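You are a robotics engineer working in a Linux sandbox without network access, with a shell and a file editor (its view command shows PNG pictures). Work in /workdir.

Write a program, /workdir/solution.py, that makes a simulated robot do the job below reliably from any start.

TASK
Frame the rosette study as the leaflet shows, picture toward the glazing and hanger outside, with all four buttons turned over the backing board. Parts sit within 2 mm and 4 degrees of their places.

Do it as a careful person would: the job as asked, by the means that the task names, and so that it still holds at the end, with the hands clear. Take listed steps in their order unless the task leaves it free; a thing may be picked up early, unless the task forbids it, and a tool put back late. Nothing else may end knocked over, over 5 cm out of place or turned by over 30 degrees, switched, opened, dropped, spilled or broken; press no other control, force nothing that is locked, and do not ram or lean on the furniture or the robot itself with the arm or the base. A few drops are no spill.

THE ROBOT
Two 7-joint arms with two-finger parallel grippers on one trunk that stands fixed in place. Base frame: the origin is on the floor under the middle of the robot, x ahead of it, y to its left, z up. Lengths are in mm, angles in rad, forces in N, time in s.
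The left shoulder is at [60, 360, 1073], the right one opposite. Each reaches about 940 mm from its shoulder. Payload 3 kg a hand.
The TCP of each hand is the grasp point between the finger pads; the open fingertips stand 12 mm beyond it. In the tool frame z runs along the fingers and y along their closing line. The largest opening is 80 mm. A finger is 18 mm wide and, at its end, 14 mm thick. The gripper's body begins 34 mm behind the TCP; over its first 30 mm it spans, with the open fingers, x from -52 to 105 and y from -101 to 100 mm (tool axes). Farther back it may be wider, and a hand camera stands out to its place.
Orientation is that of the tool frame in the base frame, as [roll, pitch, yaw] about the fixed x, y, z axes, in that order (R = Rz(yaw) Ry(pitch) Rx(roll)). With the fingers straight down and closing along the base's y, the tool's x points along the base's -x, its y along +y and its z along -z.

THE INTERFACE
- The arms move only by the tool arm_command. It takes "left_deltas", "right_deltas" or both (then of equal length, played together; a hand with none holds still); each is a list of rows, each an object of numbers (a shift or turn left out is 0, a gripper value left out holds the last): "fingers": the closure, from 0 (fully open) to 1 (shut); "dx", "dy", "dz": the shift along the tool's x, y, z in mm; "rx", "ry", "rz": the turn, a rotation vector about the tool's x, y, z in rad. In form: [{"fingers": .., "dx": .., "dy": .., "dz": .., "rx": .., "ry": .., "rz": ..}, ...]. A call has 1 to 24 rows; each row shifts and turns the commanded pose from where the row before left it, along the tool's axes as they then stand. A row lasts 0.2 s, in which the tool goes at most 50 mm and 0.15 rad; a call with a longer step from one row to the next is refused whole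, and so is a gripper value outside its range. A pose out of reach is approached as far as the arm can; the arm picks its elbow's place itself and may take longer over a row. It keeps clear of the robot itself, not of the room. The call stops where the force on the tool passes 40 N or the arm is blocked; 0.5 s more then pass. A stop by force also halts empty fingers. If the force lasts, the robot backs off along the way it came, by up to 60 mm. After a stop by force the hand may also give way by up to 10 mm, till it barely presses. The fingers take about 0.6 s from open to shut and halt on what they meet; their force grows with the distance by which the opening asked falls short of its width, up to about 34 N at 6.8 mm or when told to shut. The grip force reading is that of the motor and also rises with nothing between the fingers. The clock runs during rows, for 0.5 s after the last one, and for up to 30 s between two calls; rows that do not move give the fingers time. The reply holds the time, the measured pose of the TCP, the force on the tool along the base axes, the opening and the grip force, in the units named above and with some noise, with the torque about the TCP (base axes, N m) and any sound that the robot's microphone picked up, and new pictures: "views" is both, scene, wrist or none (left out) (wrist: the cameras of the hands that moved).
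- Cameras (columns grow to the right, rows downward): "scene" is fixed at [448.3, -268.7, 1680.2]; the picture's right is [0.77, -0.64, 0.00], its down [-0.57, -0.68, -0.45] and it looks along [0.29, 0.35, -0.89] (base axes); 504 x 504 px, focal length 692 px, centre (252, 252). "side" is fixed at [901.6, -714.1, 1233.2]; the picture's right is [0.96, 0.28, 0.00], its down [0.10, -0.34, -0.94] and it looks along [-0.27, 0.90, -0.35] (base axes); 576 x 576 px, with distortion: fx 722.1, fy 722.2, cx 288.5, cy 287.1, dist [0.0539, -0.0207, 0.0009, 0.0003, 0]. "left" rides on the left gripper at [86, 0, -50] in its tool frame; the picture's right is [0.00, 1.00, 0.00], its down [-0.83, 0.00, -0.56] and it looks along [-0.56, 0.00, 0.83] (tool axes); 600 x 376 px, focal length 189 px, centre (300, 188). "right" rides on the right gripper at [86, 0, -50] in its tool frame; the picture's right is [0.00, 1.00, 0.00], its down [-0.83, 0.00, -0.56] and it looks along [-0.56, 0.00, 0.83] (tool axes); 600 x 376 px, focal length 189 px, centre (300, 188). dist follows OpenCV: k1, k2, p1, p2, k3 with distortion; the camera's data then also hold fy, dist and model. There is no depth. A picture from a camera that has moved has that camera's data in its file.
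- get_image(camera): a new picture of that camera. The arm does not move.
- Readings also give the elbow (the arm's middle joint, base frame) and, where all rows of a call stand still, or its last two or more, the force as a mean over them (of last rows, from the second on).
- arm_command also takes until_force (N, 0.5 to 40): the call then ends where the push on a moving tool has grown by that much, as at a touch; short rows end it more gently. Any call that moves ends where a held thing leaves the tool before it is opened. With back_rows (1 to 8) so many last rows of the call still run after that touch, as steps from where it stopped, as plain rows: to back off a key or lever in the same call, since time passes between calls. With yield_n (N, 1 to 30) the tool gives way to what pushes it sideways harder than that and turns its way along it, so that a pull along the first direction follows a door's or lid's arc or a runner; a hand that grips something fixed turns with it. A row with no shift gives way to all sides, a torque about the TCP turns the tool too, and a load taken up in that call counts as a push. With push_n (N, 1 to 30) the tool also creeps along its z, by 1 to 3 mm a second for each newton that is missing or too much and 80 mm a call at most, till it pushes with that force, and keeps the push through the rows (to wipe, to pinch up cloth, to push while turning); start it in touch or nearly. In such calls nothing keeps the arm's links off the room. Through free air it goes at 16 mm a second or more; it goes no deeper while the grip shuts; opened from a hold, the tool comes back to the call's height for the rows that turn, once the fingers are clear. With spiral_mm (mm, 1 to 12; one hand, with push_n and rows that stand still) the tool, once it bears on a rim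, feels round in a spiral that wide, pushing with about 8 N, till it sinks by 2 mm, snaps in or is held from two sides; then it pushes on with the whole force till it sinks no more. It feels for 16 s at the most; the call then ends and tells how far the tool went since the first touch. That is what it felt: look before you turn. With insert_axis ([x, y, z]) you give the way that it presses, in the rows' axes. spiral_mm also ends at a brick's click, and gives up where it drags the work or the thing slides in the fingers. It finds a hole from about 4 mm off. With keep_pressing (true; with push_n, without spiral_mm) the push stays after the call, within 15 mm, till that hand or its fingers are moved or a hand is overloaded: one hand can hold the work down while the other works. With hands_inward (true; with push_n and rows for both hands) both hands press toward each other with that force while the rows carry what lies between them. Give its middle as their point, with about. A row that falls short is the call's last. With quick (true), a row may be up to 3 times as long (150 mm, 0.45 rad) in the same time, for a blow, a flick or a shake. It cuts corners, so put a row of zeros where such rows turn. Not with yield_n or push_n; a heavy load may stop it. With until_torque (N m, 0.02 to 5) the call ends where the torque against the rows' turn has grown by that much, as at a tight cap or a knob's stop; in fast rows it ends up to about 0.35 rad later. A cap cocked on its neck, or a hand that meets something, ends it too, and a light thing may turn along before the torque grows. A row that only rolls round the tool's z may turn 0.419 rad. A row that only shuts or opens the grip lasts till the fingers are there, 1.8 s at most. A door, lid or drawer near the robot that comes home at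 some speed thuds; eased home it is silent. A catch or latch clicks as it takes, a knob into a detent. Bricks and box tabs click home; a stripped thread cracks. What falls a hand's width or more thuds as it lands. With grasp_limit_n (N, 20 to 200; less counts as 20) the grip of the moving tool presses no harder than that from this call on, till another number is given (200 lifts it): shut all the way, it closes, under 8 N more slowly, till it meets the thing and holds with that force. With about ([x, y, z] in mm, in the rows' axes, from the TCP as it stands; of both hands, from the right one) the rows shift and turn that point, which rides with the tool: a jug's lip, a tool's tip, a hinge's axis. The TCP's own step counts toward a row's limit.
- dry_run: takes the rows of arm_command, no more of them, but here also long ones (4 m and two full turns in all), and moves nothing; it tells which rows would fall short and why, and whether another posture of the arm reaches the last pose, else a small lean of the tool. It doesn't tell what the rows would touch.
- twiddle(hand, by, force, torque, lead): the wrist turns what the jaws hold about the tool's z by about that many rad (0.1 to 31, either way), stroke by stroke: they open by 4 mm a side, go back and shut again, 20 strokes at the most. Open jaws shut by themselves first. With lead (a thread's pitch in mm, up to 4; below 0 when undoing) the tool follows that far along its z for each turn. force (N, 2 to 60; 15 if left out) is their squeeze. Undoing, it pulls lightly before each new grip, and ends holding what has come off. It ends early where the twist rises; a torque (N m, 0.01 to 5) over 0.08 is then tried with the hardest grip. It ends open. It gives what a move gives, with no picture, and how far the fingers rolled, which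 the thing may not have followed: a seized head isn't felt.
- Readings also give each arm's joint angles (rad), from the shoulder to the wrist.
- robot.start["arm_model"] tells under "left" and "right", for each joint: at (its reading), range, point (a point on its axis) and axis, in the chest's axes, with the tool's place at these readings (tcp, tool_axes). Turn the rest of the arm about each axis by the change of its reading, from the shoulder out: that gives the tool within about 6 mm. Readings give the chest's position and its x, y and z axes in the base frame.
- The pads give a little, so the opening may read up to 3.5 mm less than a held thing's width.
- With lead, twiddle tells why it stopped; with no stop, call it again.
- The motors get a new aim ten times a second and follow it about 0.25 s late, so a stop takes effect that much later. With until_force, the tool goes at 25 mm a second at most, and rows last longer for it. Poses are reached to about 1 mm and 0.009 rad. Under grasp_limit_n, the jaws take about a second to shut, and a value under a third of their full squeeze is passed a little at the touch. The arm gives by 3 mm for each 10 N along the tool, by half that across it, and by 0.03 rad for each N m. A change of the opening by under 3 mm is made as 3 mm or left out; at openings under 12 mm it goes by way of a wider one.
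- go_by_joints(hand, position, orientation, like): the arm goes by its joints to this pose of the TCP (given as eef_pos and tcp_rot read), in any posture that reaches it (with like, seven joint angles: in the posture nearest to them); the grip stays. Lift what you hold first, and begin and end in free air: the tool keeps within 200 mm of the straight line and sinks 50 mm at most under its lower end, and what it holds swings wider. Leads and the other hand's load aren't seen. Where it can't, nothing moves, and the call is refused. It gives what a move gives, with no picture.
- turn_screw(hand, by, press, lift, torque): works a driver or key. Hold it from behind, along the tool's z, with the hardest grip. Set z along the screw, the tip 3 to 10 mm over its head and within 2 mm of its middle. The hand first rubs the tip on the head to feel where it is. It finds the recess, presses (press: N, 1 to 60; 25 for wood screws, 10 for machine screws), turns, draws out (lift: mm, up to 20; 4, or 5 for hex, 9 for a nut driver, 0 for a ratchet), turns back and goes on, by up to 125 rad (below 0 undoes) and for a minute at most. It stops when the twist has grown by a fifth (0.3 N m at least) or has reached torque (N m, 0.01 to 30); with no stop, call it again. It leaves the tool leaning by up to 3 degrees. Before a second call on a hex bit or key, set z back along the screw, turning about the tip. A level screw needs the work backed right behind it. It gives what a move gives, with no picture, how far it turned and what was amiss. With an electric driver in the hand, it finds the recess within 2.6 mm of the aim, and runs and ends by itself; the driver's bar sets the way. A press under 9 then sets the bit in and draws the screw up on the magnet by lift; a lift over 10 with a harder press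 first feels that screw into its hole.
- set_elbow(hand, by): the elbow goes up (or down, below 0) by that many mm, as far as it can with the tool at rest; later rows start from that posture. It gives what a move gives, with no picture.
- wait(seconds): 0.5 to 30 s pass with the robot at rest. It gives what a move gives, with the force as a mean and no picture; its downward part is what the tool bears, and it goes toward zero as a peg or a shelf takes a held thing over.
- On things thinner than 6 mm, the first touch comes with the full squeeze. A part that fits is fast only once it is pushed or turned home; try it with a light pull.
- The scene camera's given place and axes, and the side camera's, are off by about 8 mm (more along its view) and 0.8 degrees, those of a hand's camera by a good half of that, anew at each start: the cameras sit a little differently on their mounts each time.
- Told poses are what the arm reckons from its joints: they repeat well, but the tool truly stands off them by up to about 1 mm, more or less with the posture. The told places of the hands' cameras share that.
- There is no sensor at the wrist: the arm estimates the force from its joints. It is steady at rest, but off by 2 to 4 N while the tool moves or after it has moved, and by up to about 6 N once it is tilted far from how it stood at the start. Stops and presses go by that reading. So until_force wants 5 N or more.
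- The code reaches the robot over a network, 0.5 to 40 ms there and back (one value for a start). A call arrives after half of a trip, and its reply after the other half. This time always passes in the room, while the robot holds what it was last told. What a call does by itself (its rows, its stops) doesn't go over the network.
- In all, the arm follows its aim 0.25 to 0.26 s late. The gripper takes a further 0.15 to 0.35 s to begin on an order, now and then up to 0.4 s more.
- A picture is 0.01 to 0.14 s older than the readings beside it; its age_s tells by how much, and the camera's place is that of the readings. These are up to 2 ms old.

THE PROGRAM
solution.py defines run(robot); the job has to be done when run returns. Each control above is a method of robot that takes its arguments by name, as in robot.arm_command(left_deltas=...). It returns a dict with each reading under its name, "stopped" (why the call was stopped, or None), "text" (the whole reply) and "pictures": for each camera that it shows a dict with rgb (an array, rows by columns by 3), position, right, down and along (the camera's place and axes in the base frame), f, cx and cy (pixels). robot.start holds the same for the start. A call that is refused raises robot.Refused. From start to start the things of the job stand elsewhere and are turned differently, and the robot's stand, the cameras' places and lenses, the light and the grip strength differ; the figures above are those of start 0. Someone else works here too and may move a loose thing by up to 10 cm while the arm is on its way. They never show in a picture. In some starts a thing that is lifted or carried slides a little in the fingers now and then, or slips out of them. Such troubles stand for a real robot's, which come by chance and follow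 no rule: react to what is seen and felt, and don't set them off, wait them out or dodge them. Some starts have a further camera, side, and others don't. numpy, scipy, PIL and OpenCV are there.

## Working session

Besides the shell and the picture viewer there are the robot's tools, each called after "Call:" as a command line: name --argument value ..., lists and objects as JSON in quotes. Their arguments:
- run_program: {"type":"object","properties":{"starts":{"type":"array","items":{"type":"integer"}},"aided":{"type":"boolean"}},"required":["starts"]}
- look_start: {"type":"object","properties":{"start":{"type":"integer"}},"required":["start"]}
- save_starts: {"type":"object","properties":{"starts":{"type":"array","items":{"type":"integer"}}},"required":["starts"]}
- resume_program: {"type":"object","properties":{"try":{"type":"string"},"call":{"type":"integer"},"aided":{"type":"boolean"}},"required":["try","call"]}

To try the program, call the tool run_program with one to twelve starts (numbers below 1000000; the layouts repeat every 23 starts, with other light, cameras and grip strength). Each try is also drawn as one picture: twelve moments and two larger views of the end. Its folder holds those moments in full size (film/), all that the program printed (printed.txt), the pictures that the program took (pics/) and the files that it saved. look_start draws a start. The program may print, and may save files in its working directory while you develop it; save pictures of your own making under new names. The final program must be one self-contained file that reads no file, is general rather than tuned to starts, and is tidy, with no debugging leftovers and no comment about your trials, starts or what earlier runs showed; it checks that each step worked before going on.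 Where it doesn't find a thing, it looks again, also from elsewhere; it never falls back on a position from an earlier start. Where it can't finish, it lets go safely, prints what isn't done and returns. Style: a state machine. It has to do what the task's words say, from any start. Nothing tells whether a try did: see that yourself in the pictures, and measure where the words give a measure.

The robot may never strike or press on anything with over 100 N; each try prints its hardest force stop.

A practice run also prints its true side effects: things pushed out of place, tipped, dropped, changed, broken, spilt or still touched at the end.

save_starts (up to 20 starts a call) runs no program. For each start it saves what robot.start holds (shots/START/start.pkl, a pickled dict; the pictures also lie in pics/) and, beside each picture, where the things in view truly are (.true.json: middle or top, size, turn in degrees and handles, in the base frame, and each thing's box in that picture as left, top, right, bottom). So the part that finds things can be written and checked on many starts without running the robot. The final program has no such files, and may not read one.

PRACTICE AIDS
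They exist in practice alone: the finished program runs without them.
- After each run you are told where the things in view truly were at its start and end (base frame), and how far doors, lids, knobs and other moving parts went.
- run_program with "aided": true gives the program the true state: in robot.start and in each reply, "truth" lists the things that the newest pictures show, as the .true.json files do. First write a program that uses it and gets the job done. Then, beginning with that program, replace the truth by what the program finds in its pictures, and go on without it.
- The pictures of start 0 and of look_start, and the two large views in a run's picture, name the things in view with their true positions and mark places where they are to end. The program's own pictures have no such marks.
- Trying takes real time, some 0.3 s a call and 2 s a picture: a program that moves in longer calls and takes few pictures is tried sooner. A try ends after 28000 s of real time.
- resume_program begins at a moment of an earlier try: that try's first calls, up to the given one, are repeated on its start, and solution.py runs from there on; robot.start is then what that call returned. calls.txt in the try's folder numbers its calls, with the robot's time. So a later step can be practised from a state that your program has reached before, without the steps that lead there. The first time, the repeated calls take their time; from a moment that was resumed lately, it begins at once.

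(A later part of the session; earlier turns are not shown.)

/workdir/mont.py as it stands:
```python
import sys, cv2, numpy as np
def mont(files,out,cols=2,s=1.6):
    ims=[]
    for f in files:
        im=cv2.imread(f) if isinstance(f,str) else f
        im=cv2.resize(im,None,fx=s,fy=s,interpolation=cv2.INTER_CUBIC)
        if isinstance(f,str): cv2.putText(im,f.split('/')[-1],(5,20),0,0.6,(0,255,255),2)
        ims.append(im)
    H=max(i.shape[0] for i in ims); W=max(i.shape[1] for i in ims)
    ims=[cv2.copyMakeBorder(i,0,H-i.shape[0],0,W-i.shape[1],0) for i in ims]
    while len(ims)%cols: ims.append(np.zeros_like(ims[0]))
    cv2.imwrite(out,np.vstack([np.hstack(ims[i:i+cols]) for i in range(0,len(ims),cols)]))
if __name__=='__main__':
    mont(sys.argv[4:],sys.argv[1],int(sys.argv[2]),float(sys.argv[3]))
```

```bash
cd /workdir && cat src/e_scene.py src/f_plans.py
```

```text
# ------------------------------------------------------------------------------------------- scene

SEARCH_RADIUS = 130.0


class Lost(Trouble):
    """A thing isn't where it was."""


class TableMap:
    """Where pictures have shown the bare table top, and where the floor or something lying on it."""
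    CELL, ORIGIN, SHAPE = 10, np.array([100, -900]), (100, 160)

    def __init__(self):
        self.points = grid(*map(range, self.SHAPE), [0]) * self.CELL + [*self.ORIGIN, TABLE_Z]
        self.evidence = np.zeros(self.SHAPE)

    def add(self, view, solid):
        votes = view.shows(self.points, solid.grown(12)) * (view.has_colour(self.points, "wood") - 0.6)
        self.evidence += votes.reshape(self.SHAPE)

    def bare(self, points):
        cells = np.clip(np.rint((points[:, :2] - self.ORIGIN) / self.CELL).astype(int), 0, np.subtract(self.SHAPE, 1))
        return self.evidence[tuple(cells.T)] >= 0


class Scene:
    """What is known of the things on the table."""

    def __init__(self):
        self.frame, self.rack, self.leaflet = self.things = Frame(), Rack(), Leaflet()
        self.table = TableMap()

    def solid(self, without=None):
        return sum((thing.placed() for thing in self.things if thing is not without), NOTHING)

    def sighting(self, thing, view):
        """The agreement and the pose of a thing that may have been moved since it was last seen."""
        others = self.solid(thing)
        score, pose = refine(thing, view, thing.pose, others)
        if score < 0.9:
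            moved_score, moved_pose = search(thing, view, spot(thing.pose), SEARCH_RADIUS, others)
            if moved_score > score + 0.03:
                return moved_score, thing.unflipped(moved_pose)
        return score, pose

    def locate(self, thing, view):
        """Measure the thing; gives how far it is from where it was thought to be."""
        score, pose = self.sighting(thing, view)
        if score < FOUND:
            raise Lost(f"the {thing.name} isn't in sight")
        moved, thing.pose = apart(thing.pose, pose), pose
        return moved

    def watch(self, view, without):
        """Follow the other things, as far as they show; tells whether one has moved."""
        moved = False
        for thing in self.things:
            if thing is not without:
                stayed, _ = refine(thing, view, thing.pose, self.solid(thing))
                score, pose = self.sighting(thing, view) if stayed < FOUND else (0, None)
                if score > max(FOUND + 0.1, stayed + 0.25):
                    thing.pose, moved = pose, True
        return moved

    def survey(self, thing, views, around, radius):
        """Search all views for the thing and take the pose on which they agree best; tells whether there is one."""
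        found = [search(thing, view, around, radius, self.solid(thing)) for view in views]

        def support(result):
            return result[0] / 10 + sum(score for score, pose in found
                                        if apart(thing.unflipped(pose, result[1]), result[1]) < 50)

        sure = [result for result in found if result[0] > FOUND]
        if sure:
            thing.pose = thing.unflipped(max(sure, key=support)[1])
        return bool(sure)


# ------------------------------------------------------------------------------------------- plans

GRIP_ASIDE, GRIP_DEPTH = 42.0, 8.0
SHEET_GRIPS = [shift(side * GRIP_ASIDE, SHEET_Y - GRIP_DEPTH) @ turn(x=90) @ turn(z=90 - 90 * side) @ turn(y=tilt)
               for tilt in (0, -15, 15, -30) for side in (1, -1)]
STAND_LEAN, OPEN_LEAN, FOOT_GAP = 20.0, 42.5, 1.2
PICK_OPENING, PRESS_OPENING, HANDLE_PLAY = 20.0, 60.0, 14.0
LEAST_GAP = 6.0


def tip_reach(direction):
    """How far the fingertips stand out from the TCP in a direction given in the tool's axes."""
    return FINGERTIP * abs(direction[2]) + 8 * abs(direction[0])


def effort(arm, poses, opening, target, scene):
    """How awkward it is to work on the target in these poses; infinite where it can't be done."""
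    strain = max(arm.strain(pose) for pose in poses)
    if strain >= 1:
        return np.inf
    others, own, body = scene.solid(target), target.placed() + TABLE, HAND + fingers(opening)
    gap = min(body.at(pose).gap(others, 30) for pose in poses)
    if min(gap - 3, *(HAND.at(pose).gap(own, 30) for pose in poses)) < LEAST_GAP:
        return np.inf
    return strain ** 2 + (1 - gap / 30) ** 2 * 2


@dataclass
class SheetPlan:
    """The arm takes the sheet with the grip, and hinges it on the frame's long side at 0 or 180 degrees."""
    arm: Arm
    sheet: Sheet
    grip: np.ndarray
    hinge: int

    def cost(self, scene):
        cost = abs(self.grip[1, 0])
        if self.sheet in scene.rack.sheets:
            pick = scene.rack.pose @ self.sheet.racked() @ self.grip
            cost += effort(self.arm, [pick], PICK_OPENING, scene.rack, scene)
        if cost < np.inf:
            poses = [self.standing(scene.frame) @ self.grip, *self.lowering(scene.frame, 3), self.pressing(scene.frame)]
            cost += effort(self.arm, poses, FULL_OPENING, scene.frame, scene)
        return cost

    def wall(self, frame):
        """Axes at the foot of the rebate's wall; the sheet is to lie toward -y."""
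        below = sum(sheet.thickness for sheet in SHEETS[:SHEETS.index(self.sheet)])
        return frame.pose @ turn(z=self.hinge) @ shift(0, REBATE_Y, below - REBATE_DEPTH)

    def standing(self, frame, lean=STAND_LEAN, gap=FOOT_GAP):
        """The sheet's pose when it stands at the wall."""
        thickness = self.sheet.thickness
        foot = shift(y=-gap - thickness * np.cos(np.radians(lean)))
        return self.wall(frame) @ foot @ turn(x=90 + lean) @ shift(0, SHEET_Y, -thickness / 2)

    def lying(self, frame):
        return self.standing(frame, 90, REBATE_Y - SHEET_Y)

    def lowering(self, frame, count):
        """The open hand's poses as one finger lets the sheet's top edge down, till its tip is just over the rim."""
        depth = frame.pose[2, 3] - self.wall(frame)[2, 3]
        flat = np.degrees(np.arccos((depth + 11.4) / (2 * SHEET_Y)))
        poses = []
        for lean, tilt, gap, over_tip in np.linspace((45, STAND_LEAN, 0.5, 11), (flat, 10, -0.5, 7), count):
            edge = self.standing(frame, lean, gap) @ shift(0, SHEET_Y, self.sheet.thickness / 2) @ turn(x=tilt - lean)
            height = tip_reach(self.grip[1]) - over_tip
            poses.append(edge @ shift(0, height - self.grip[1, 3], -FULL_OPENING / 2) @ self.grip)
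        return poses

    def pressing(self, frame):
        """The hand's pose when both fingertips touch the lying sheet, beside the hanger."""
        pose = self.wall(frame) @ turn(x=90) @ self.grip
        height = self.sheet.thickness + tip_reach(self.grip[1])
        pose[:3, 3] = apply(self.wall(frame), [np.sign(self.grip[0, 3]) * 30, -REBATE_Y, height])
        return pose


@dataclass
class ButtonPlan:
    arm: Arm
    index: int
    side: int

    def cost(self, scene):
        return effort(self.arm, self.sweep(scene.frame, 5), HANDLE_PLAY, scene.frame, scene)

    def sweep(self, frame, count):
        angles = np.linspace(frame.turned[self.index], BUTTON_TURN, count)
        return [frame.pose @ frame.pinch(self.index, self.side, angle) for angle in angles]


@dataclass
class DragPlan:
    """The arm holds the thing by the handle and slides it to the goal."""
    arm: Arm
    thing: Thing
    handle: np.ndarray
    goal: np.ndarray

    def cost(self, scene):
        opening = self.thing.handle_width + HANDLE_PLAY
        way = unit(apply(inverse(self.thing.pose), spot(self.goal)))
        cost = abs(np.cross(way, spot(self.handle))[2]) / 100
        for pose in (self.thing.pose, self.goal):
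            with self.thing.supposed_at(pose):
                cost += effort(self.arm, [pose @ self.handle], opening, self.thing, scene)
        return cost


class Planner:
    """Finds the easiest way to do the next step."""

    def __init__(self, scene, arms):
        self.scene, self.arms = scene, arms
        self.working = self.hinge = self.held = None

    def cost(self, plan):
        return plan.cost(self.scene) + 0.4 * (plan.arm is not self.working)

    def best(self, plans):
        cost, plan = min(((self.cost(plan), plan) for plan in plans), key=lambda pair: pair[0], default=(np.inf, None))
        return plan if cost < np.inf else None

    def sheet_plan(self, sheet, hinge):
        if self.held and self.held.sheet is sheet:
            return self.best([replace(self.held, hinge=hinge)])
        return self.best(SheetPlan(arm, sheet, grip, hinge) for arm in self.arms for grip in SHEET_GRIPS)

    def sheet_plans(self):
        """Plans for as many of the next sheets as can be done, with the hanger at the study's top."""
        def rank(plans):
            return -len(plans), sum(self.cost(plan) + 0.2 * (plan.hinge != self.hinge) for plan in plans)

        done = self.scene.frame.sheets
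        hinges = [self.hinge] if STUDY in done else (0, 180)
        return min((list(itertools.takewhile(bool, (self.sheet_plan(sheet, hinge) for sheet in SHEETS[len(done):])))
                    for hinge in hinges), key=rank)

    def button_plans(self):
        """Plans for those of the open buttons that can be reached."""
        plans = (self.best(ButtonPlan(arm, index, side) for arm in self.arms for side in (0, 180))
                 for index in self.scene.frame.open_buttons())
        return sorted(filter(None, plans), key=self.cost)

    def drag_plan(self, thing, goal):
        others = self.scene.solid(thing)
        least = min(thing.placed().gap(others, 15), 15) - 3
        if any(thing.solid().at(pose).gap(others, 15) < least for pose in straight(thing.pose, goal, 25)):
            return None
        return self.best(DragPlan(arm, thing, handle, goal)
                         for arm in self.arms if arm.load is NOTHING for handle in thing.handles())

    def free_places(self, thing):
        """Poses on the bare table to which the thing could be slid, the nearest first, each with its distance."""
        footprint = grid(*(np.linspace(-half, half, 9) for half in thing.half_size), [0])
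        middle = (abs(footprint[:, :2]) < 0.6 * np.array(thing.half_size)).all(1)
        for distance, direction in itertools.product(range(20, 161, 20), range(0, 360, 15)):
            pose = shift(*turn(z=direction)[:3, 0] * distance) @ thing.pose
            bare = self.scene.table.bare(apply(pose, footprint))
            if bare[middle].all():
                yield distance + 200 * np.mean(~bare), pose

    def first_plan(self, plans_of, wanted, things):
        """The first of plans_of or, with none, a slide of one of the things that frees most of those wanted."""
        if plans := plans_of():
            return plans[0]
        places = [(far, thing, pose) for thing in things for far, pose in self.free_places(thing)]
        chosen, lowest = None, np.inf
        for far, thing, pose in sorted(places, key=lambda place: place[0]):
            if far > lowest:
                break
            with thing.supposed_at(pose):
                plans = plans_of()
                total = far + 300 * (wanted - len(plans)) + 60 * max(map(self.cost, plans), default=np.inf)
            if total < lowest and (drag := self.drag_plan(thing, pose)):
                chosen, lowest = drag, total
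        return chosen
```

```bash
cd /workdir && cat src/g_job.py dev.py devsol.py dbg.py
```

```text
# ----------------------------------------------------------------------------------- state machine

MOST_TROUBLES, MOST_STEPS = 12, 160
SHEET_FOUND = 0.5
REPLAN_DISTANCE = 12.0


class State(Enum):
    SURVEY = auto()
    CHOOSE = auto()
    CALIBRATE = auto()
    PICK = auto()
    CARRY = auto()
    STAND = auto()
    LOWER = auto()
    PRESS = auto()
    BUTTON = auto()
    DRAG = auto()
    INSPECT = auto()
    RECOVER = auto()
    FINISH = auto()


class Job:
    """Each state has a method of its name, which does that step and gives the next state."""

    def __init__(self, robot):
        self.robot = robot
        self.arms = [Arm(robot, "right"), Arm(robot, "left")]
        self.scene = Scene()
        self.frame, self.rack = self.scene.frame, self.scene.rack
        self.planner = Planner(self.scene, self.arms)
        self.plan = None
        self.homes = {}

    def run(self):
        state, troubles = State.SURVEY, 0
        for _ in range(MOST_STEPS):
            if state is State.FINISH or troubles > MOST_TROUBLES:
                break
            try:
                state = getattr(self, state.name.lower())()
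            except (Trouble, self.robot.Refused) as trouble:
                print(f"{state.name.lower()}: {trouble}")
                state, troubles = State.RECOVER, troubles + 1
        self.finish()

    # Looking and moving

    def view(self, camera):
        picture = self.robot.get_image(camera=camera)["pictures"][camera]
        mounting = next((arm.mounting for arm in self.arms if arm.side == camera), np.eye(4))
        return View(camera, picture, mounting, sum((arm.blockers(camera) for arm in self.arms), NOTHING))

    def has_changed(self, thing, view):
        """Measure the thing; tells whether it or another has moved so far that the plan has to be made anew."""
        moved = self.scene.locate(thing, view)
        return self.scene.watch(view, without=thing) or moved > REPLAN_DISTANCE

    def go(self, arm, goal):
        """Move a hand through free air, with the other one out of its way."""
        obstacles = self.scene.solid() + TABLE
        for other in self.arms:
            if other is not arm and apart(other.aim, other.parking) > 20:
                other.travel(other.parking, obstacles)
        if apart(arm.aim, goal) > 0.5:
            arm.travel(goal, obstacles)

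    def overlook(self, arm, place, twist):
        """Look at a place from above, with the wrist turned that far from its middle."""
        across = unit(np.cross([0, 0, 1], arm.shoulder - place))
        for lean, height in itertools.product((0, 12, 25, 38), (125, 170, 220)):
            pose = shift(*place) @ turn(*across * lean) @ shift(z=height) @ turn(z=arm.easy_yaw(place) + twist) @ DOWN
            if arm.strain(pose) < 0.8 and (HAND + fingers(FULL_OPENING)).at(pose).gap(self.scene.solid()) > 35:
                self.go(arm, pose)
                return self.view(arm.side)
        raise Trouble(f"the {arm.side} hand finds no place to look from")

    # States

    def survey(self):
        """Find the frame, the rack and the leaflet, if need be from several places."""
        for attempt in range(4):
            if attempt:
                for arm in self.arms:
                    arm.follow([shift(z=max(0, 1100 - arm.aim[2, 3])) @ arm.aim], FAST)
                arm = self.arms[attempt % 2]
                self.go(arm, arm.parking if attempt == 1 else shift(500, 100 * arm.outward, 1130) @ DOWN)
            views = [self.view(camera) for camera in ("scene", "left", "right")]
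            middle = views[0].on_level(views[0].centre[None], TABLE_Z)[0]
            if all([self.scene.survey(thing, views, middle, 450) for thing in self.scene.things]):
                for view in views:
                    self.scene.table.add(view, self.scene.solid())
                return State.CHOOSE
        print("The frame, the rack and the leaflet couldn't all be found.")
        return State.FINISH

    def choose(self):
        """Plan the next step: a sheet, a button, room for either, or putting back what was moved."""
        planner, frame = self.planner, self.frame
        if len(frame.sheets) < len(SHEETS):
            plan = planner.first_plan(planner.sheet_plans, len(SHEETS) - len(frame.sheets), (self.rack, frame))
        elif frame.open_buttons():
            plan = planner.first_plan(planner.button_plans, len(frame.open_buttons()), (frame,))
        else:
            plan = planner.best(filter(None, (planner.drag_plan(thing, self.homes[thing]) for thing in self.strayed())))
            if not plan:
                return State.INSPECT
        if not plan:
            raise Trouble("the next step is out of reach")
        self.plan, planner.working = plan, plan.arm
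        if not plan.arm.calibrated:
            return State.CALIBRATE
        if isinstance(plan, SheetPlan):
            return State.CARRY if planner.held else State.PICK
        return State.BUTTON if isinstance(plan, ButtonPlan) else State.DRAG

    def strayed(self):
        return [thing for thing, home in self.homes.items() if apart(thing.pose, home, lever=60) > 28]

    def calibrate(self):
        """Learn how the hand's camera sits by looking at the frame from four sides."""
        arm, scene = self.plan.arm, self.scene
        arm.set_opening(FULL_OPENING)
        views, poses = [], []
        for twist in (110, 40, -35, -110):
            views.append(self.overlook(arm, spot(self.frame.pose), twist * arm.outward))
            scene.locate(self.frame, views[-1])
            poses.append(self.frame.pose)
        mounting, pose = camera_mounting(self.frame, views, poses, scene.solid(self.frame))
        if min(agreement(self.frame, view, pose, scene.solid(self.frame)) for view in views) < FOUND:
            raise Trouble("the views of the frame don't agree")
        arm.mounting, arm.calibrated, self.frame.pose = mounting, True, pose
        for thing in (self.rack, scene.leaflet):
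            scene.survey(thing, views, spot(thing.pose), SEARCH_RADIUS)
        for view in views:
            scene.table.add(view, scene.solid())
        return State.CHOOSE

    def pick(self):
        """Take the sheet by its top edge and lift it out of the rack."""
        arm, sheet, grip = self.plan.arm, self.plan.sheet, self.plan.grip
        self.go(arm, self.rack.pose @ sheet.racked() @ shift(0, 50, 45) @ grip)
        arm.set_opening(PICK_OPENING)
        view = self.view(arm.side)
        if self.has_changed(self.rack, view):
            return State.CHOOSE
        guesses = [self.rack.pose @ shift(x=x) @ sheet.racked() for x in range(-15, 16, 3)]
        share, pose = find_sheet(sheet, view, guesses, self.rack.body().at(self.rack.pose))
        if share < SHEET_FOUND:
            raise Trouble(f"the {sheet.name} doesn't show in its slot")
        arm.follow([pose @ shift(y=30) @ grip, pose @ grip])
        arm.trim()
        arm.grasp(sheet.thickness, sheet.name)
        self.rack.sheets.remove(sheet)
        self.planner.held, arm.load = self.plan, sheet.solid().at(inverse(grip))
        arm.follow([pose @ shift(y=55) @ grip])
        return State.CARRY

    def carry(self):
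        plan = self.plan
        self.go(plan.arm, plan.standing(self.frame) @ shift(y=50) @ plan.grip)
        return State.CHOOSE if self.has_changed(self.frame, self.view(plan.arm.side)) else State.STAND

    def stand(self):
        """Stand the sheet in the rebate and let it lean on one finger; grip it anew while an end rides on the rim."""
        plan, arm, frame = self.plan, self.plan.arm, self.frame
        aside, height = 0.0, frame.depth() + 14
        for _ in range(5):
            standing = plan.standing(frame)
            arm.follow([standing @ shift(aside, height) @ plan.grip], GENTLE)
            arm.trim()
            short = arm.touch(standing @ shift(aside, -1) @ plan.grip)
            if short > 3:
                arm.touch(standing @ shift(aside, -1) @ plan.grip)
            arm.set_opening(12)
            arm.follow([standing @ plan.grip], GENTLE)
            arm.set_opening(45, FULL_OPENING)
            off = self.leaning_offset()
            if abs(off[0]) < 1.6 and abs(off[1]) < 1.5:
                self.planner.held, self.planner.hinge, arm.load = None, plan.hinge, NOTHING
                return State.LOWER
            arm.set_opening(45, 15)
            arm.grasp(plan.sheet.thickness, plan.sheet.name)
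            aside, height = -off[0] - np.clip(off[0], -0.8, 0.8), 3 + max(0, -off[1])
            arm.follow([standing @ shift(y=height) @ plan.grip], GENTLE)
            self.scene.locate(frame, self.view(arm.side))
        raise Trouble(f"the {plan.sheet.name} won't stand in the rebate")

    def leaning_offset(self):
        """How far the leaning sheet is off its place, along the wall and up its own face."""
        plan, frame = self.plan, self.frame
        view = self.view(plan.arm.side)
        self.scene.locate(frame, view)
        leaning = plan.standing(frame, OPEN_LEAN, gap=0.3)
        roll = np.degrees(frame.depth() / np.cos(np.radians(OPEN_LEAN)) / (2 * SHEET_X))
        guesses = [leaning @ shift(x) for x in (-1, 1)]
        guesses += [leaning @ shift(side * (x - SHEET_X), -SHEET_Y) @ turn(z=side * roll) @ shift(side * SHEET_X, SHEET_Y)
                    for side in (-1, 1) for x in range(2, 24, 3)]
        share, pose = find_sheet(plan.sheet, view, guesses, NOTHING)
        if share < SHEET_FOUND:
            raise Trouble(f"the {plan.sheet.name} doesn't lean on the finger")
        return spot(inverse(leaning @ shift(y=-SHEET_Y)) @ pose @ shift(y=-SHEET_Y))

    def lower(self):
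        """Let the sheet down like a lid, and draw the finger out from under its edge."""
        arm, wall = self.plan.arm, self.plan.wall(self.frame)
        arm.follow(self.plan.lowering(self.frame, 12), GENTLE)
        arm.follow([shift(*-10 * wall[:3, 1]) @ arm.aim], CREEP / 2)
        arm.follow([shift(z=30) @ arm.aim])
        return State.PRESS

    def press(self):
        """See that the sheet is in the frame and feel that it lies flat, rubbing it down if it doesn't."""
        plan, arm, frame = self.plan, self.plan.arm, self.frame
        self.go(arm, shift(z=90) @ plan.pressing(frame))
        arm.set_opening(PRESS_OPENING)
        frame.sheets.append(plan.sheet)
        self.scene.locate(frame, self.view(arm.side))
        pressing = plan.pressing(frame)
        arm.follow([shift(z=frame.depth() + 7) @ pressing])
        arm.touch(shift(z=-10) @ pressing)
        arm.follow([shift(z=50) @ pressing])
        return State.CHOOSE

    def take_hold(self, arm, thing, handle):
        """Look at the thing from over its handle and grip that; tells whether the plan still stood."""
        self.go(arm, thing.pose @ handle @ shift(z=-90))
        arm.set_opening(thing.handle_width + HANDLE_PLAY)
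        if self.has_changed(thing, self.view(arm.side)):
            return False
        arm.follow([thing.pose @ handle @ shift(z=-30), thing.pose @ handle])
        arm.trim()
        arm.grasp(thing.handle_width, f"{thing.name}'s handle")
        return True

    def let_go(self, arm, thing):
        """Let go of a handle and look at the thing again; gives the pose at which it was held, in its axes."""
        held = arm.pose
        arm.set_opening(thing.handle_width + HANDLE_PLAY)
        arm.aim = arm.pose
        arm.follow([held @ shift(z=-90)])
        self.scene.locate(thing, self.view(arm.side))
        held = inverse(thing.pose) @ held
        if thing is self.frame:
            index = np.argmin([length(spot(button) - spot(held)) for button in BUTTONS])
            thing.turned[index] = 45 + wrap(heading((inverse(BUTTONS[index]) @ held)[:, 0]) - 45, 180)

    def button(self):
        """Twist a button by its fin, pressing down so that the frame doesn't turn with it."""
        plan, arm, frame = self.plan, self.plan.arm, self.frame
        if self.take_hold(arm, frame, frame.pinch(plan.index, plan.side, frame.turned[plan.index])):
            sweep = plan.sweep(frame, 13)
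            arm.follow([shift(z=-4) @ pose for pose in sweep] + sweep[-1:], GENTLE)
            frame.turned[plan.index] = BUTTON_TURN
            self.let_go(arm, frame)
        return State.CHOOSE

    def drag(self):
        """Slide the rack or the frame over the table."""
        plan, thing = self.plan, self.plan.thing
        if self.take_hold(plan.arm, thing, plan.handle):
            self.homes.setdefault(thing, thing.pose)
            plan.arm.follow([plan.goal @ plan.handle], GENTLE)
            thing.pose = plan.goal
            self.let_go(plan.arm, thing)
        return State.CHOOSE

    def inspect(self):
        self.overlook(self.plan.arm, spot(self.frame.pose), 0)
        return State.FINISH

    def recover(self):
        return State.FINISH

    def finish(self):
        self.view("scene")


def run(robot):
    Job(robot).run()
"""Development wrapper: runs prog.py and logs what it does (and the truth, when aided) to out.txt, log.pkl, d*.jpg."""
import sys,pickle,time,traceback,os
import numpy as np, cv2
import prog as P, dbg
np.set_printoptions(precision=1,suppress=True,linewidth=190)
T={}; FRESH=set(); LOG=[]; S=dict(n=0,t=0,job=None)
def out(*a): print(f"[{S['n']:3} {S['t']:5.0f}]",*a,file=S['f'])
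class Spy:
    def __init__(s,r): s._r=r; s.start=r.start; s.Refused=r.Refused; s.note(r.start)
    def note(s,r):
        if r.get('pictures'):
            FRESH.clear()
            for t in r.get('truth',[]): T[t['name']]=t; FRESH.add(t['name'])
        S['t']=r.get('time',S['t'])
    def __getattr__(s,name):
        def call(**k):
            r=getattr(s._r,name)(**k); S['n']+=1; s.note(r)
            ex=[l for l in r['text'].split('\n') if not l.startswith(('time','left_','right_','chest','left j','right j','every row')) and 'as much as was asked' not in l and l.strip()]
            if ex and name!='get_image': out('  !',name,' | '.join(ex)[:300])
            return r
        return call
def tr(name):
    t=T.get(name); return '' if name not in FRESH else f"true {t['centre']} yaw {t['yaw']} tilt {t['tilt']} z {t['foot_top_z']}"
def wrapm(cls,name,after=None,before=None):
    f=getattr(cls,name)
    def g(*a,**k):
        if before: before(*a,**k)
        r=f(*a,**k)
        if after: after(r,*a,**k)
        return r
    setattr(cls,name,g)
def desc(p):
    if isinstance(p,P.SheetPlan): return f"{p.sheet.name} {p.arm.side} u{p.grip[0,3]:.0f} g{np.degrees(np.arcsin(p.grip[1,0])):.0f} h{p.hinge}"
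    if isinstance(p,P.ButtonPlan): return f"{p.arm.side} B{p.index}"
    if isinstance(p,P.DragPlan): return f"{p.thing.name} {p.arm.side} by {(P.spot(p.goal)-P.spot(p.thing.pose))[:2]} h{P.spot(p.handle)[:2]}"
    return str(type(p).__name__)
def six(p): return np.r_[P.spot(p),P.turn_of(p)]
def pic(v):
    if not hasattr(v,'im'): v.im=dbg.canvas(v,2,1.4)
    return v.im
def save(v): cv2.imwrite(f'd{v.no:03}.jpg',v.im)
def install():
    for st in P.State:
        n=st.name.lower()
        if n!='choose': wrapm(P.Job,n,before=lambda j,n=n: out(n.upper(),desc(j.plan) if n in('pick','button','drag') else ''))
    def view(v,j,cam):
        v.no=S['n']; LOG.append(pickle.dumps(dict(no=v.no,cam=cam,rgb=v.raw,told=v.told,pose=v.pose,focal=v.focal,centre=v.centre,blockers=vars(v.blockers),truth={k:T[k] for k in FRESH},things=[t.pose for t in j.scene.things],framed=len(j.frame.sheets),racked=len(j.rack.sheets),turned=list(j.frame.turned))))
    wrapm(P.View,'__init__',after=lambda r,v,c,p,*a: setattr(v,'raw',p['rgb']))
    wrapm(P.Job,'view',view)
    def sight(r,sc,th,v):
        if S.get('watch') and r[0]<.7: return
        tp=dbg.true_poses({k:T[k] for k in FRESH}).get(th.name)
        out(f'  see {th.name[-5:]} {r[0]:.2f} moved {P.apart(r[1],th.pose):.1f}', 'err %s'%dbg.err(r[1],tp,th.symmetry) if tp is not None else P.spot(r[1]))
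        dbg.draw_thing(pic(v),v,th,r[1],2,sc.solid(th)); save(v)
    wrapm(P.Scene,'sighting',sight)
    wrapm(P.Scene,'watch',before=lambda *a,**k:S.update(watch=1),after=lambda *a,**k:S.update(watch=0))
    def surv(r,sc,th,*a):
        tp=dbg.true_poses(T).get(th.name)
        if not r or tp is None or P.length(dbg.err(th.pose,tp,th.symmetry))>8: out('  survey',th.name,r,'' if not r else ('err',dbg.err(th.pose,tp,th.symmetry)) if tp is not None else P.spot(th.pose))
    wrapm(P.Scene,'survey',surv)
    def fs(r,sheet,v,guesses,*a):
        g=min(guesses,key=lambda g:P.apart(g,r[1]))
        out(f'  sheet {r[0]:.2f} at',P.spot(r[1]),'vs guess',six(P.inverse(g)@r[1]),tr(sheet.name))
        dbg.draw_sheet(pic(v),v,sheet,r[1]); save(v)
    wrapm(P,'find_sheet',fs)
    wrapm(P,'camera_mounting',lambda r,f,vs,ps,o: out('  mounting',six(r[0]),[round(P.agreement(f,v,r[1],o),2).item() for v in vs],P.spot(r[1]),tr(f.name)))
    wrapm(P.Job,'leaning_offset',lambda r,j: out('  leaning',r))
    wrapm(P.Arm,'touch',lambda r,a,g,**k: out(f'  touch short {r:.1f}',a.reply['stopped'] is not None,a.reply[a.side+'_contact_force']))
    wrapm(P.Arm,'trim',lambda r,a: P.apart(a.aim,a.pose)>1.2 and out('  trim left',six(P.inverse(a.aim)@a.pose)))
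    wrapm(P.Job,'let_go',lambda r,j,a,t: out('  turned',np.array(j.frame.turned),[T.get(n+' turn button',{}).get('now') for n in('right','back','left','front')]))
    P.print=lambda *a: (out('PRINT',*a),print(*a))
def run(robot,hook=None):
    S['f']=open('out.txt','w',buffering=1); install(); t0=time.time()
    if hook: hook(P,sys.modules[__name__])
    try: P.run(Spy(robot))
    except Exception: out(traceback.format_exc()); print('CRASH')
    out(f'real {time.time()-t0:.0f}s cpu {time.process_time():.0f}s')
    pickle.dump(LOG,open('log.pkl','wb'))
import sys; sys.path.insert(0,'/workdir')
from dev import run
import numpy as np, cv2
import prog as P
def canvas(view,s=2,gain=1.5):
    return cv2.resize(np.clip(view.rgb[...,::-1]*gain,0,255).astype('u1'),None,fx=s,fy=s,interpolation=cv2.INTER_CUBIC)
def dots(im,px,col,s,r=1):
    for u in (px+.5)*s-.5:
        if abs(u).max()<1e4: cv2.circle(im,tuple(np.round(u*16).astype(int)),int(r*16),col,-1,cv2.LINE_AA,4)
def draw_thing(im,view,thing,pose,s=2,others=P.NOTHING):
    tr=P.trace_thing(thing,view,pose,others); h=tr.hits(P.inverse(view.pose)@pose); px=view.project(P.apply(pose,tr.points))
    dots(im,px[h],(0,255,0),s); dots(im,px[~h],(0,0,255),s)
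def true_poses(T):
    o={}
    t=T.get('picture frame')
    if t: o['picture frame']=P.shift(*t['centre'][:2],778)@P.turn(z=t['yaw'])
    t=T.get('framing rack')
    if t: o['framing rack']=P.shift(*t['centre'][:2],760)@P.turn(z=t['yaw'])
    else:
        t=T.get('backing board')
        if t: o['framing rack']=P.shift(*t['centre'][:2],760)@P.turn(z=t['yaw'])@P.shift(y=-49.4)
    t=T.get('framing leaflet')
    if t: o['leaflet']=P.shift(*t['centre'][:2],760)@P.turn(z=t['yaw'])@P.shift(y=-96.5)
    return o
def err(pose,true,sym=360):
    d=P.inverse(true)@pose; return np.r_[P.spot(d),(P.heading(d[:,0])+sym/2)%sym-sym/2]
def draw_sheet(im,view,sheet,pose,s=2):
    lines=sheet.edges(P.apply(P.inverse(pose),P.spot(view.pose))); tr=P.Trace(view,pose,lines,np.zeros(len(lines),bool),P.NOTHING,3)
    h=tr.hits(P.inverse(view.pose)@pose,1); px=view.project(P.apply(pose,tr.points))
    dots(im,px[h],(255,255,0),s); dots(im,px[~h],(255,0,255),s)
def load(run):
    import pickle,glob
    o={}
    for b in pickle.load(open(glob.glob(f'/workdir/runs/{run}*/log.pkl')[0],'rb')):
        d=pickle.loads(b); t=d['told']
        v=P.View(d['cam'],dict(rgb=d['rgb'],position=t[:3,3],right=t[:3,0],down=t[:3,1],along=t[:3,2],f=d['focal'],cx=d['centre'][0]+.5,cy=d['centre'][1]+.5),P.inverse(t)@d['pose'],P.Boxes(**d['blockers']))
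        v.d=d; v.no=d['no']; sc=v.scene=P.Scene()
        for th,p in zip(sc.things,d['things']): th.pose=p
        sc.frame.sheets=list(P.SHEETS[:d['framed']]); sc.rack.sheets=list(P.SHEETS[4-d['racked']:]); sc.frame.turned=d['turned']
        o[d['no']]=v
    return o
```

```bash
cd /workdir && cat solution.py && ls runs && ls runs/010_start10 runs/010_start19 runs/010_start2 && grep -v dry_run runs/010_start10/out.txt | cut -c1-220 | head -60
```

```text
import sys; sys.path.insert(0,'/workdir')
import dev, numpy as np, itertools
def hook(P,D):
    def pick(j):
        arm=j.plan.arm; rng=np.random.default_rng(1); place=P.spot(j.frame.pose); n=0
        for tw in np.linspace(120,-120,18)*-arm.outward:
            for _ in range(300):
                a=rng.uniform(0,6.28); l=rng.uniform(15,42)
                pose=P.shift(*place+[*rng.uniform(-30,30,2),0])@P.turn(l*np.cos(a),l*np.sin(a))@P.shift(z=rng.uniform(70,150))@P.turn(z=arm.easy_yaw(place)+tw)@P.DOWN@P.shift(x=-rng.uniform(0,60))@P.turn(y=-rng.uniform(0,25))
                if arm.strain(pose)<.6 and pose[2,2]<-.72 and (P.HAND+P.fingers(80)).at(pose).gap(j.scene.solid()+P.TABLE)>25:
                    try: j.go(arm,pose)
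                    except P.Trouble: continue
                    j.scene.sighting(j.frame,j.view(arm.side)); break
        pose=j.frame.pose@P.shift(-60,66,12.4); pose=P.shift(*P.spot(pose))@P.turn(z=arm.easy_yaw(place))@P.DOWN
        for sx,sy in ((1,1),(1,-1),(-1,1),(-1,-1)):
            pose=P.shift(*P.apply(j.frame.pose,[60*sx,66*sy,12.4]))@P.turn(z=arm.easy_yaw(place))@P.DOWN
            if P.effort(arm,[pose],0,j.frame,j.scene)<1:
                j.go(arm,P.shift(z=40)@pose); arm.set_opening(0); arm.follow([P.shift(z=8)@pose]); arm.touch(P.shift(z=-10)@pose); arm.follow([P.shift(z=60)@pose])
        return P.State.FINISH
    P.Job.pick=pick
def run(robot): dev.run(robot,hook)
003_start16
004_start16
004_start39
005_start16
006_start16
007_start39
008_start39
009_start16
010_start10
010_start19
010_start2
runs/010_start10:
calls.txt
d009.jpg
d012.jpg
d015.jpg
d018.jpg
d021.jpg
d024.jpg
d027.jpg
d030.jpg
d033.jpg
d036.jpg
d039.jpg
d042.jpg
d045.jpg
d048.jpg
d051.jpg
d054.jpg
d057.jpg
d060.jpg
d063.jpg
d066.jpg
d069.jpg
d072.jpg
film
film.png
log.pkl
out.txt
pics
printed.txt
solution.py

runs/010_start19:
calls.txt
d009.jpg
d012.jpg
d015.jpg
d018.jpg
d021.jpg
d024.jpg
d027.jpg
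d030.jpg
d033.jpg
d052.jpg
d055.jpg
d188.jpg
d207.jpg
d210.jpg
d229.jpg
d248.jpg
d251.jpg
d286.jpg
d289.jpg
d292.jpg
d295.jpg
d298.jpg
film
film.png
log.pkl
out.txt
pics
printed.txt
solution.py

runs/010_start2:
calls.txt
d009.jpg
d012.jpg
d015.jpg
film
film.png
log.pkl
out.txt
pics
printed.txt
solution.py
[  0     0] SURVEY 
[  3     0]   survey picture frame True ('err', array([11.9,  3.1, -0. ,  0.4]))
[  3     0] CALIBRATE 
[  9    14]   see frame 0.91 moved 13.9 err [-1.2 -0.7 -0.7  0.3]
[ 12    17]   see frame 0.81 moved 1.1 err [-0.2 -0.9 -0.8  0.3]
[ 15    20]   see frame 0.74 moved 2.6 err [-1.   0.3 -0.6 -0.3]
[ 18    24]   see frame 0.75 moved 2.2 err [-1.7  1.6 -0.8  0.1]
[ 18    24]   mounting [-0.9  1.1 -1.2  0.   0.2  0.1] [0.94, 0.88, 0.94, 0.82] [ 487.5 -283.9  777.2] true [487.0, -285.0, 769.0] yaw -99.0 tilt 0 z [760.0, 778.0]
[ 18    24]   survey framing rack False 
[ 21    31]   see frame 0.81 moved 1.4 err [-2.1  1.2 -0.3  0.1]
[ 24    33]   see frame 0.87 moved 1.5 err [-1.7  1.3 -0.5  0.3]
[ 27    35]   see frame 0.85 moved 1.1 err [-0.6  0.3 -0.3  0.3]
[ 30    37]   see frame 0.91 moved 0.6 err [-1.1 -0.1 -0.3  0.1]
[ 33    39]   see frame 0.93 moved 1.0 err [-1.9 -0.2 -0.4  0.2]
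[ 36    43]   see frame 0.96 moved 2.6 err [-2.3 -1.6  0.1  0.3]
[ 39    44]   see frame 0.85 moved 3.0 err [-3.7  1.  -0.4  0.3]
[ 42    46]   see frame 0.93 moved 2.7 err [-3.4  0.3  0.5  0.2]
[ 45    48]   see frame 0.89 moved 1.7 err [-1.9 -0.4  0.3  0.3]
[ 48    50]   see frame 0.89 moved 1.0 err [-1.5  0.1  0.   0. ]
[ 51    53]   see frame 0.92 moved 1.0 err [-1.7  0.2 -0.3  0.3]
[ 54    54]   see frame 0.72 moved 0.8 err [-1.7 -0.1 -0.6  0. ]
[ 57    57]   see frame 0.84 moved 1.1 err [-1.2 -0.4 -0.2  0.2]
[ 60    59]   see frame 0.81 moved 1.3 err [-1.5 -0.6  0.1  0.1]
[ 63    61]   see frame 0.86 moved 1.6 err [-1.8 -0.8  0.1  0.1]
[ 66    64]   see frame 0.94 moved 1.0 err [-0.8 -0.1 -0.4  0.3]
[ 69    66]   see frame 0.84 moved 1.4 err [-1.2 -0.6 -0.1  0.3]
[ 72    68]   see frame 0.77 moved 1.3 err [-0.5 -0.7 -0.6  0.1]
[ 77    78]   touch short 10.6 True [-4.7, -3.2, 11.5]
[ 83    85]   touch short 10.7 True [0.4, 0.0, -0.8]
[ 89    92]   touch short 10.8 True [-1.7, -0.5, 2.4]
[ 90    94] FINISH 
[ 91    94] real 120s cpu 16s
```

View /workdir/start0/pics/000_scene.png

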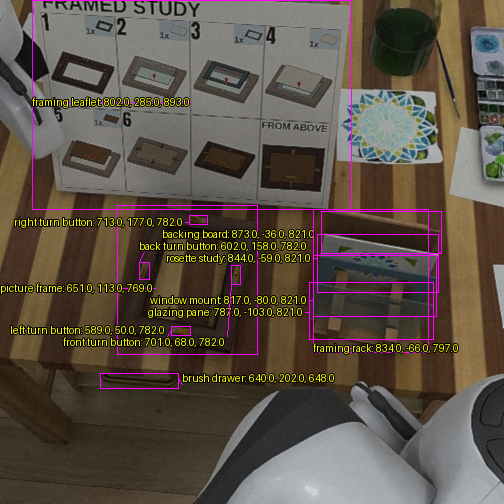

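```bash
cd /workdir && grep -v dry_run runs/010_start2/out.txt | cut -c1-220 | head -20; grep -v dry_run runs/010_start19/out.txt | cut -c1-220 | head -12; python3 mont.py v/a.jpg 2 0.7 runs/010_start2/d012.jpg runs/010_start2/d015.jpg runs/010_start19/d009.jpg runs/010_start19/d012.jpg runs/010_start19/d015.jpg runs/010_start19/d018.jpg
```

```text
[  0     0] SURVEY 
[  3     0]   survey picture frame True ('err', array([ 5.5, 17.7,  0.1, -0.7]))
[  3     0]   survey leaflet True ('err', array([14.7, 20.2, -0. , -0.4]))
[  3     0] CALIBRATE 
[  9    13]   see frame 0.65 moved 31.2 err [ -1.1 -10.7   0.1   0.4]
[ 12    16]   see frame 0.61 moved 1.2 err [ -1.  -10.7  -0.1  -0.1]
[ 15    19]   see frame 0.48 moved 10.9 err [ 4.9 -3.5 -0.3 -1. ]
[ 15    19] PRINT calibrate: the picture frame isn't in sight
[ 15    19] RECOVER 
[ 15    19] FINISH 
[ 16    19] real 33s cpu 8s
[  0     0] SURVEY 
[  3     0]   survey picture frame True ('err', array([ 8.2, -1.4,  0.3,  0.8]))
[  3     0] CALIBRATE 
[  9    13]   see frame 0.92 moved 7.2 err [ 2.8  2.  -0.7  0.4]
[ 12    16]   see frame 0.74 moved 2.2 err [ 1.2  0.7 -0.5  0.4]
[ 15    19]   see frame 0.65 moved 3.2 err [-1.4 -1.  -0.4  0.3]
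[ 18    22]   see frame 0.63 moved 22.6 err [-23.7  -1.7  -0.5   0.4]
[ 18    22]   mounting [-13.5   0.9  -1.7   0.2   4.8  -7.1] [0.93, 0.82, 0.8, 0.61] [ 441.9 -305.1  777.3] true [442.0, -304.0, 769.0] yaw -94.0 tilt 0 z [760.0, 778.0]
[ 18    22]   survey framing rack False 
[ 18    22]   survey leaflet False 
[ 21    29]   see frame 0.64 moved 112.1 err [  -4.5 -111.4   -0.1    9.3]
[ 24    31]   see frame 0.60 moved 145.9 err [  -8.2 -121.9   -0.    22.5]
```

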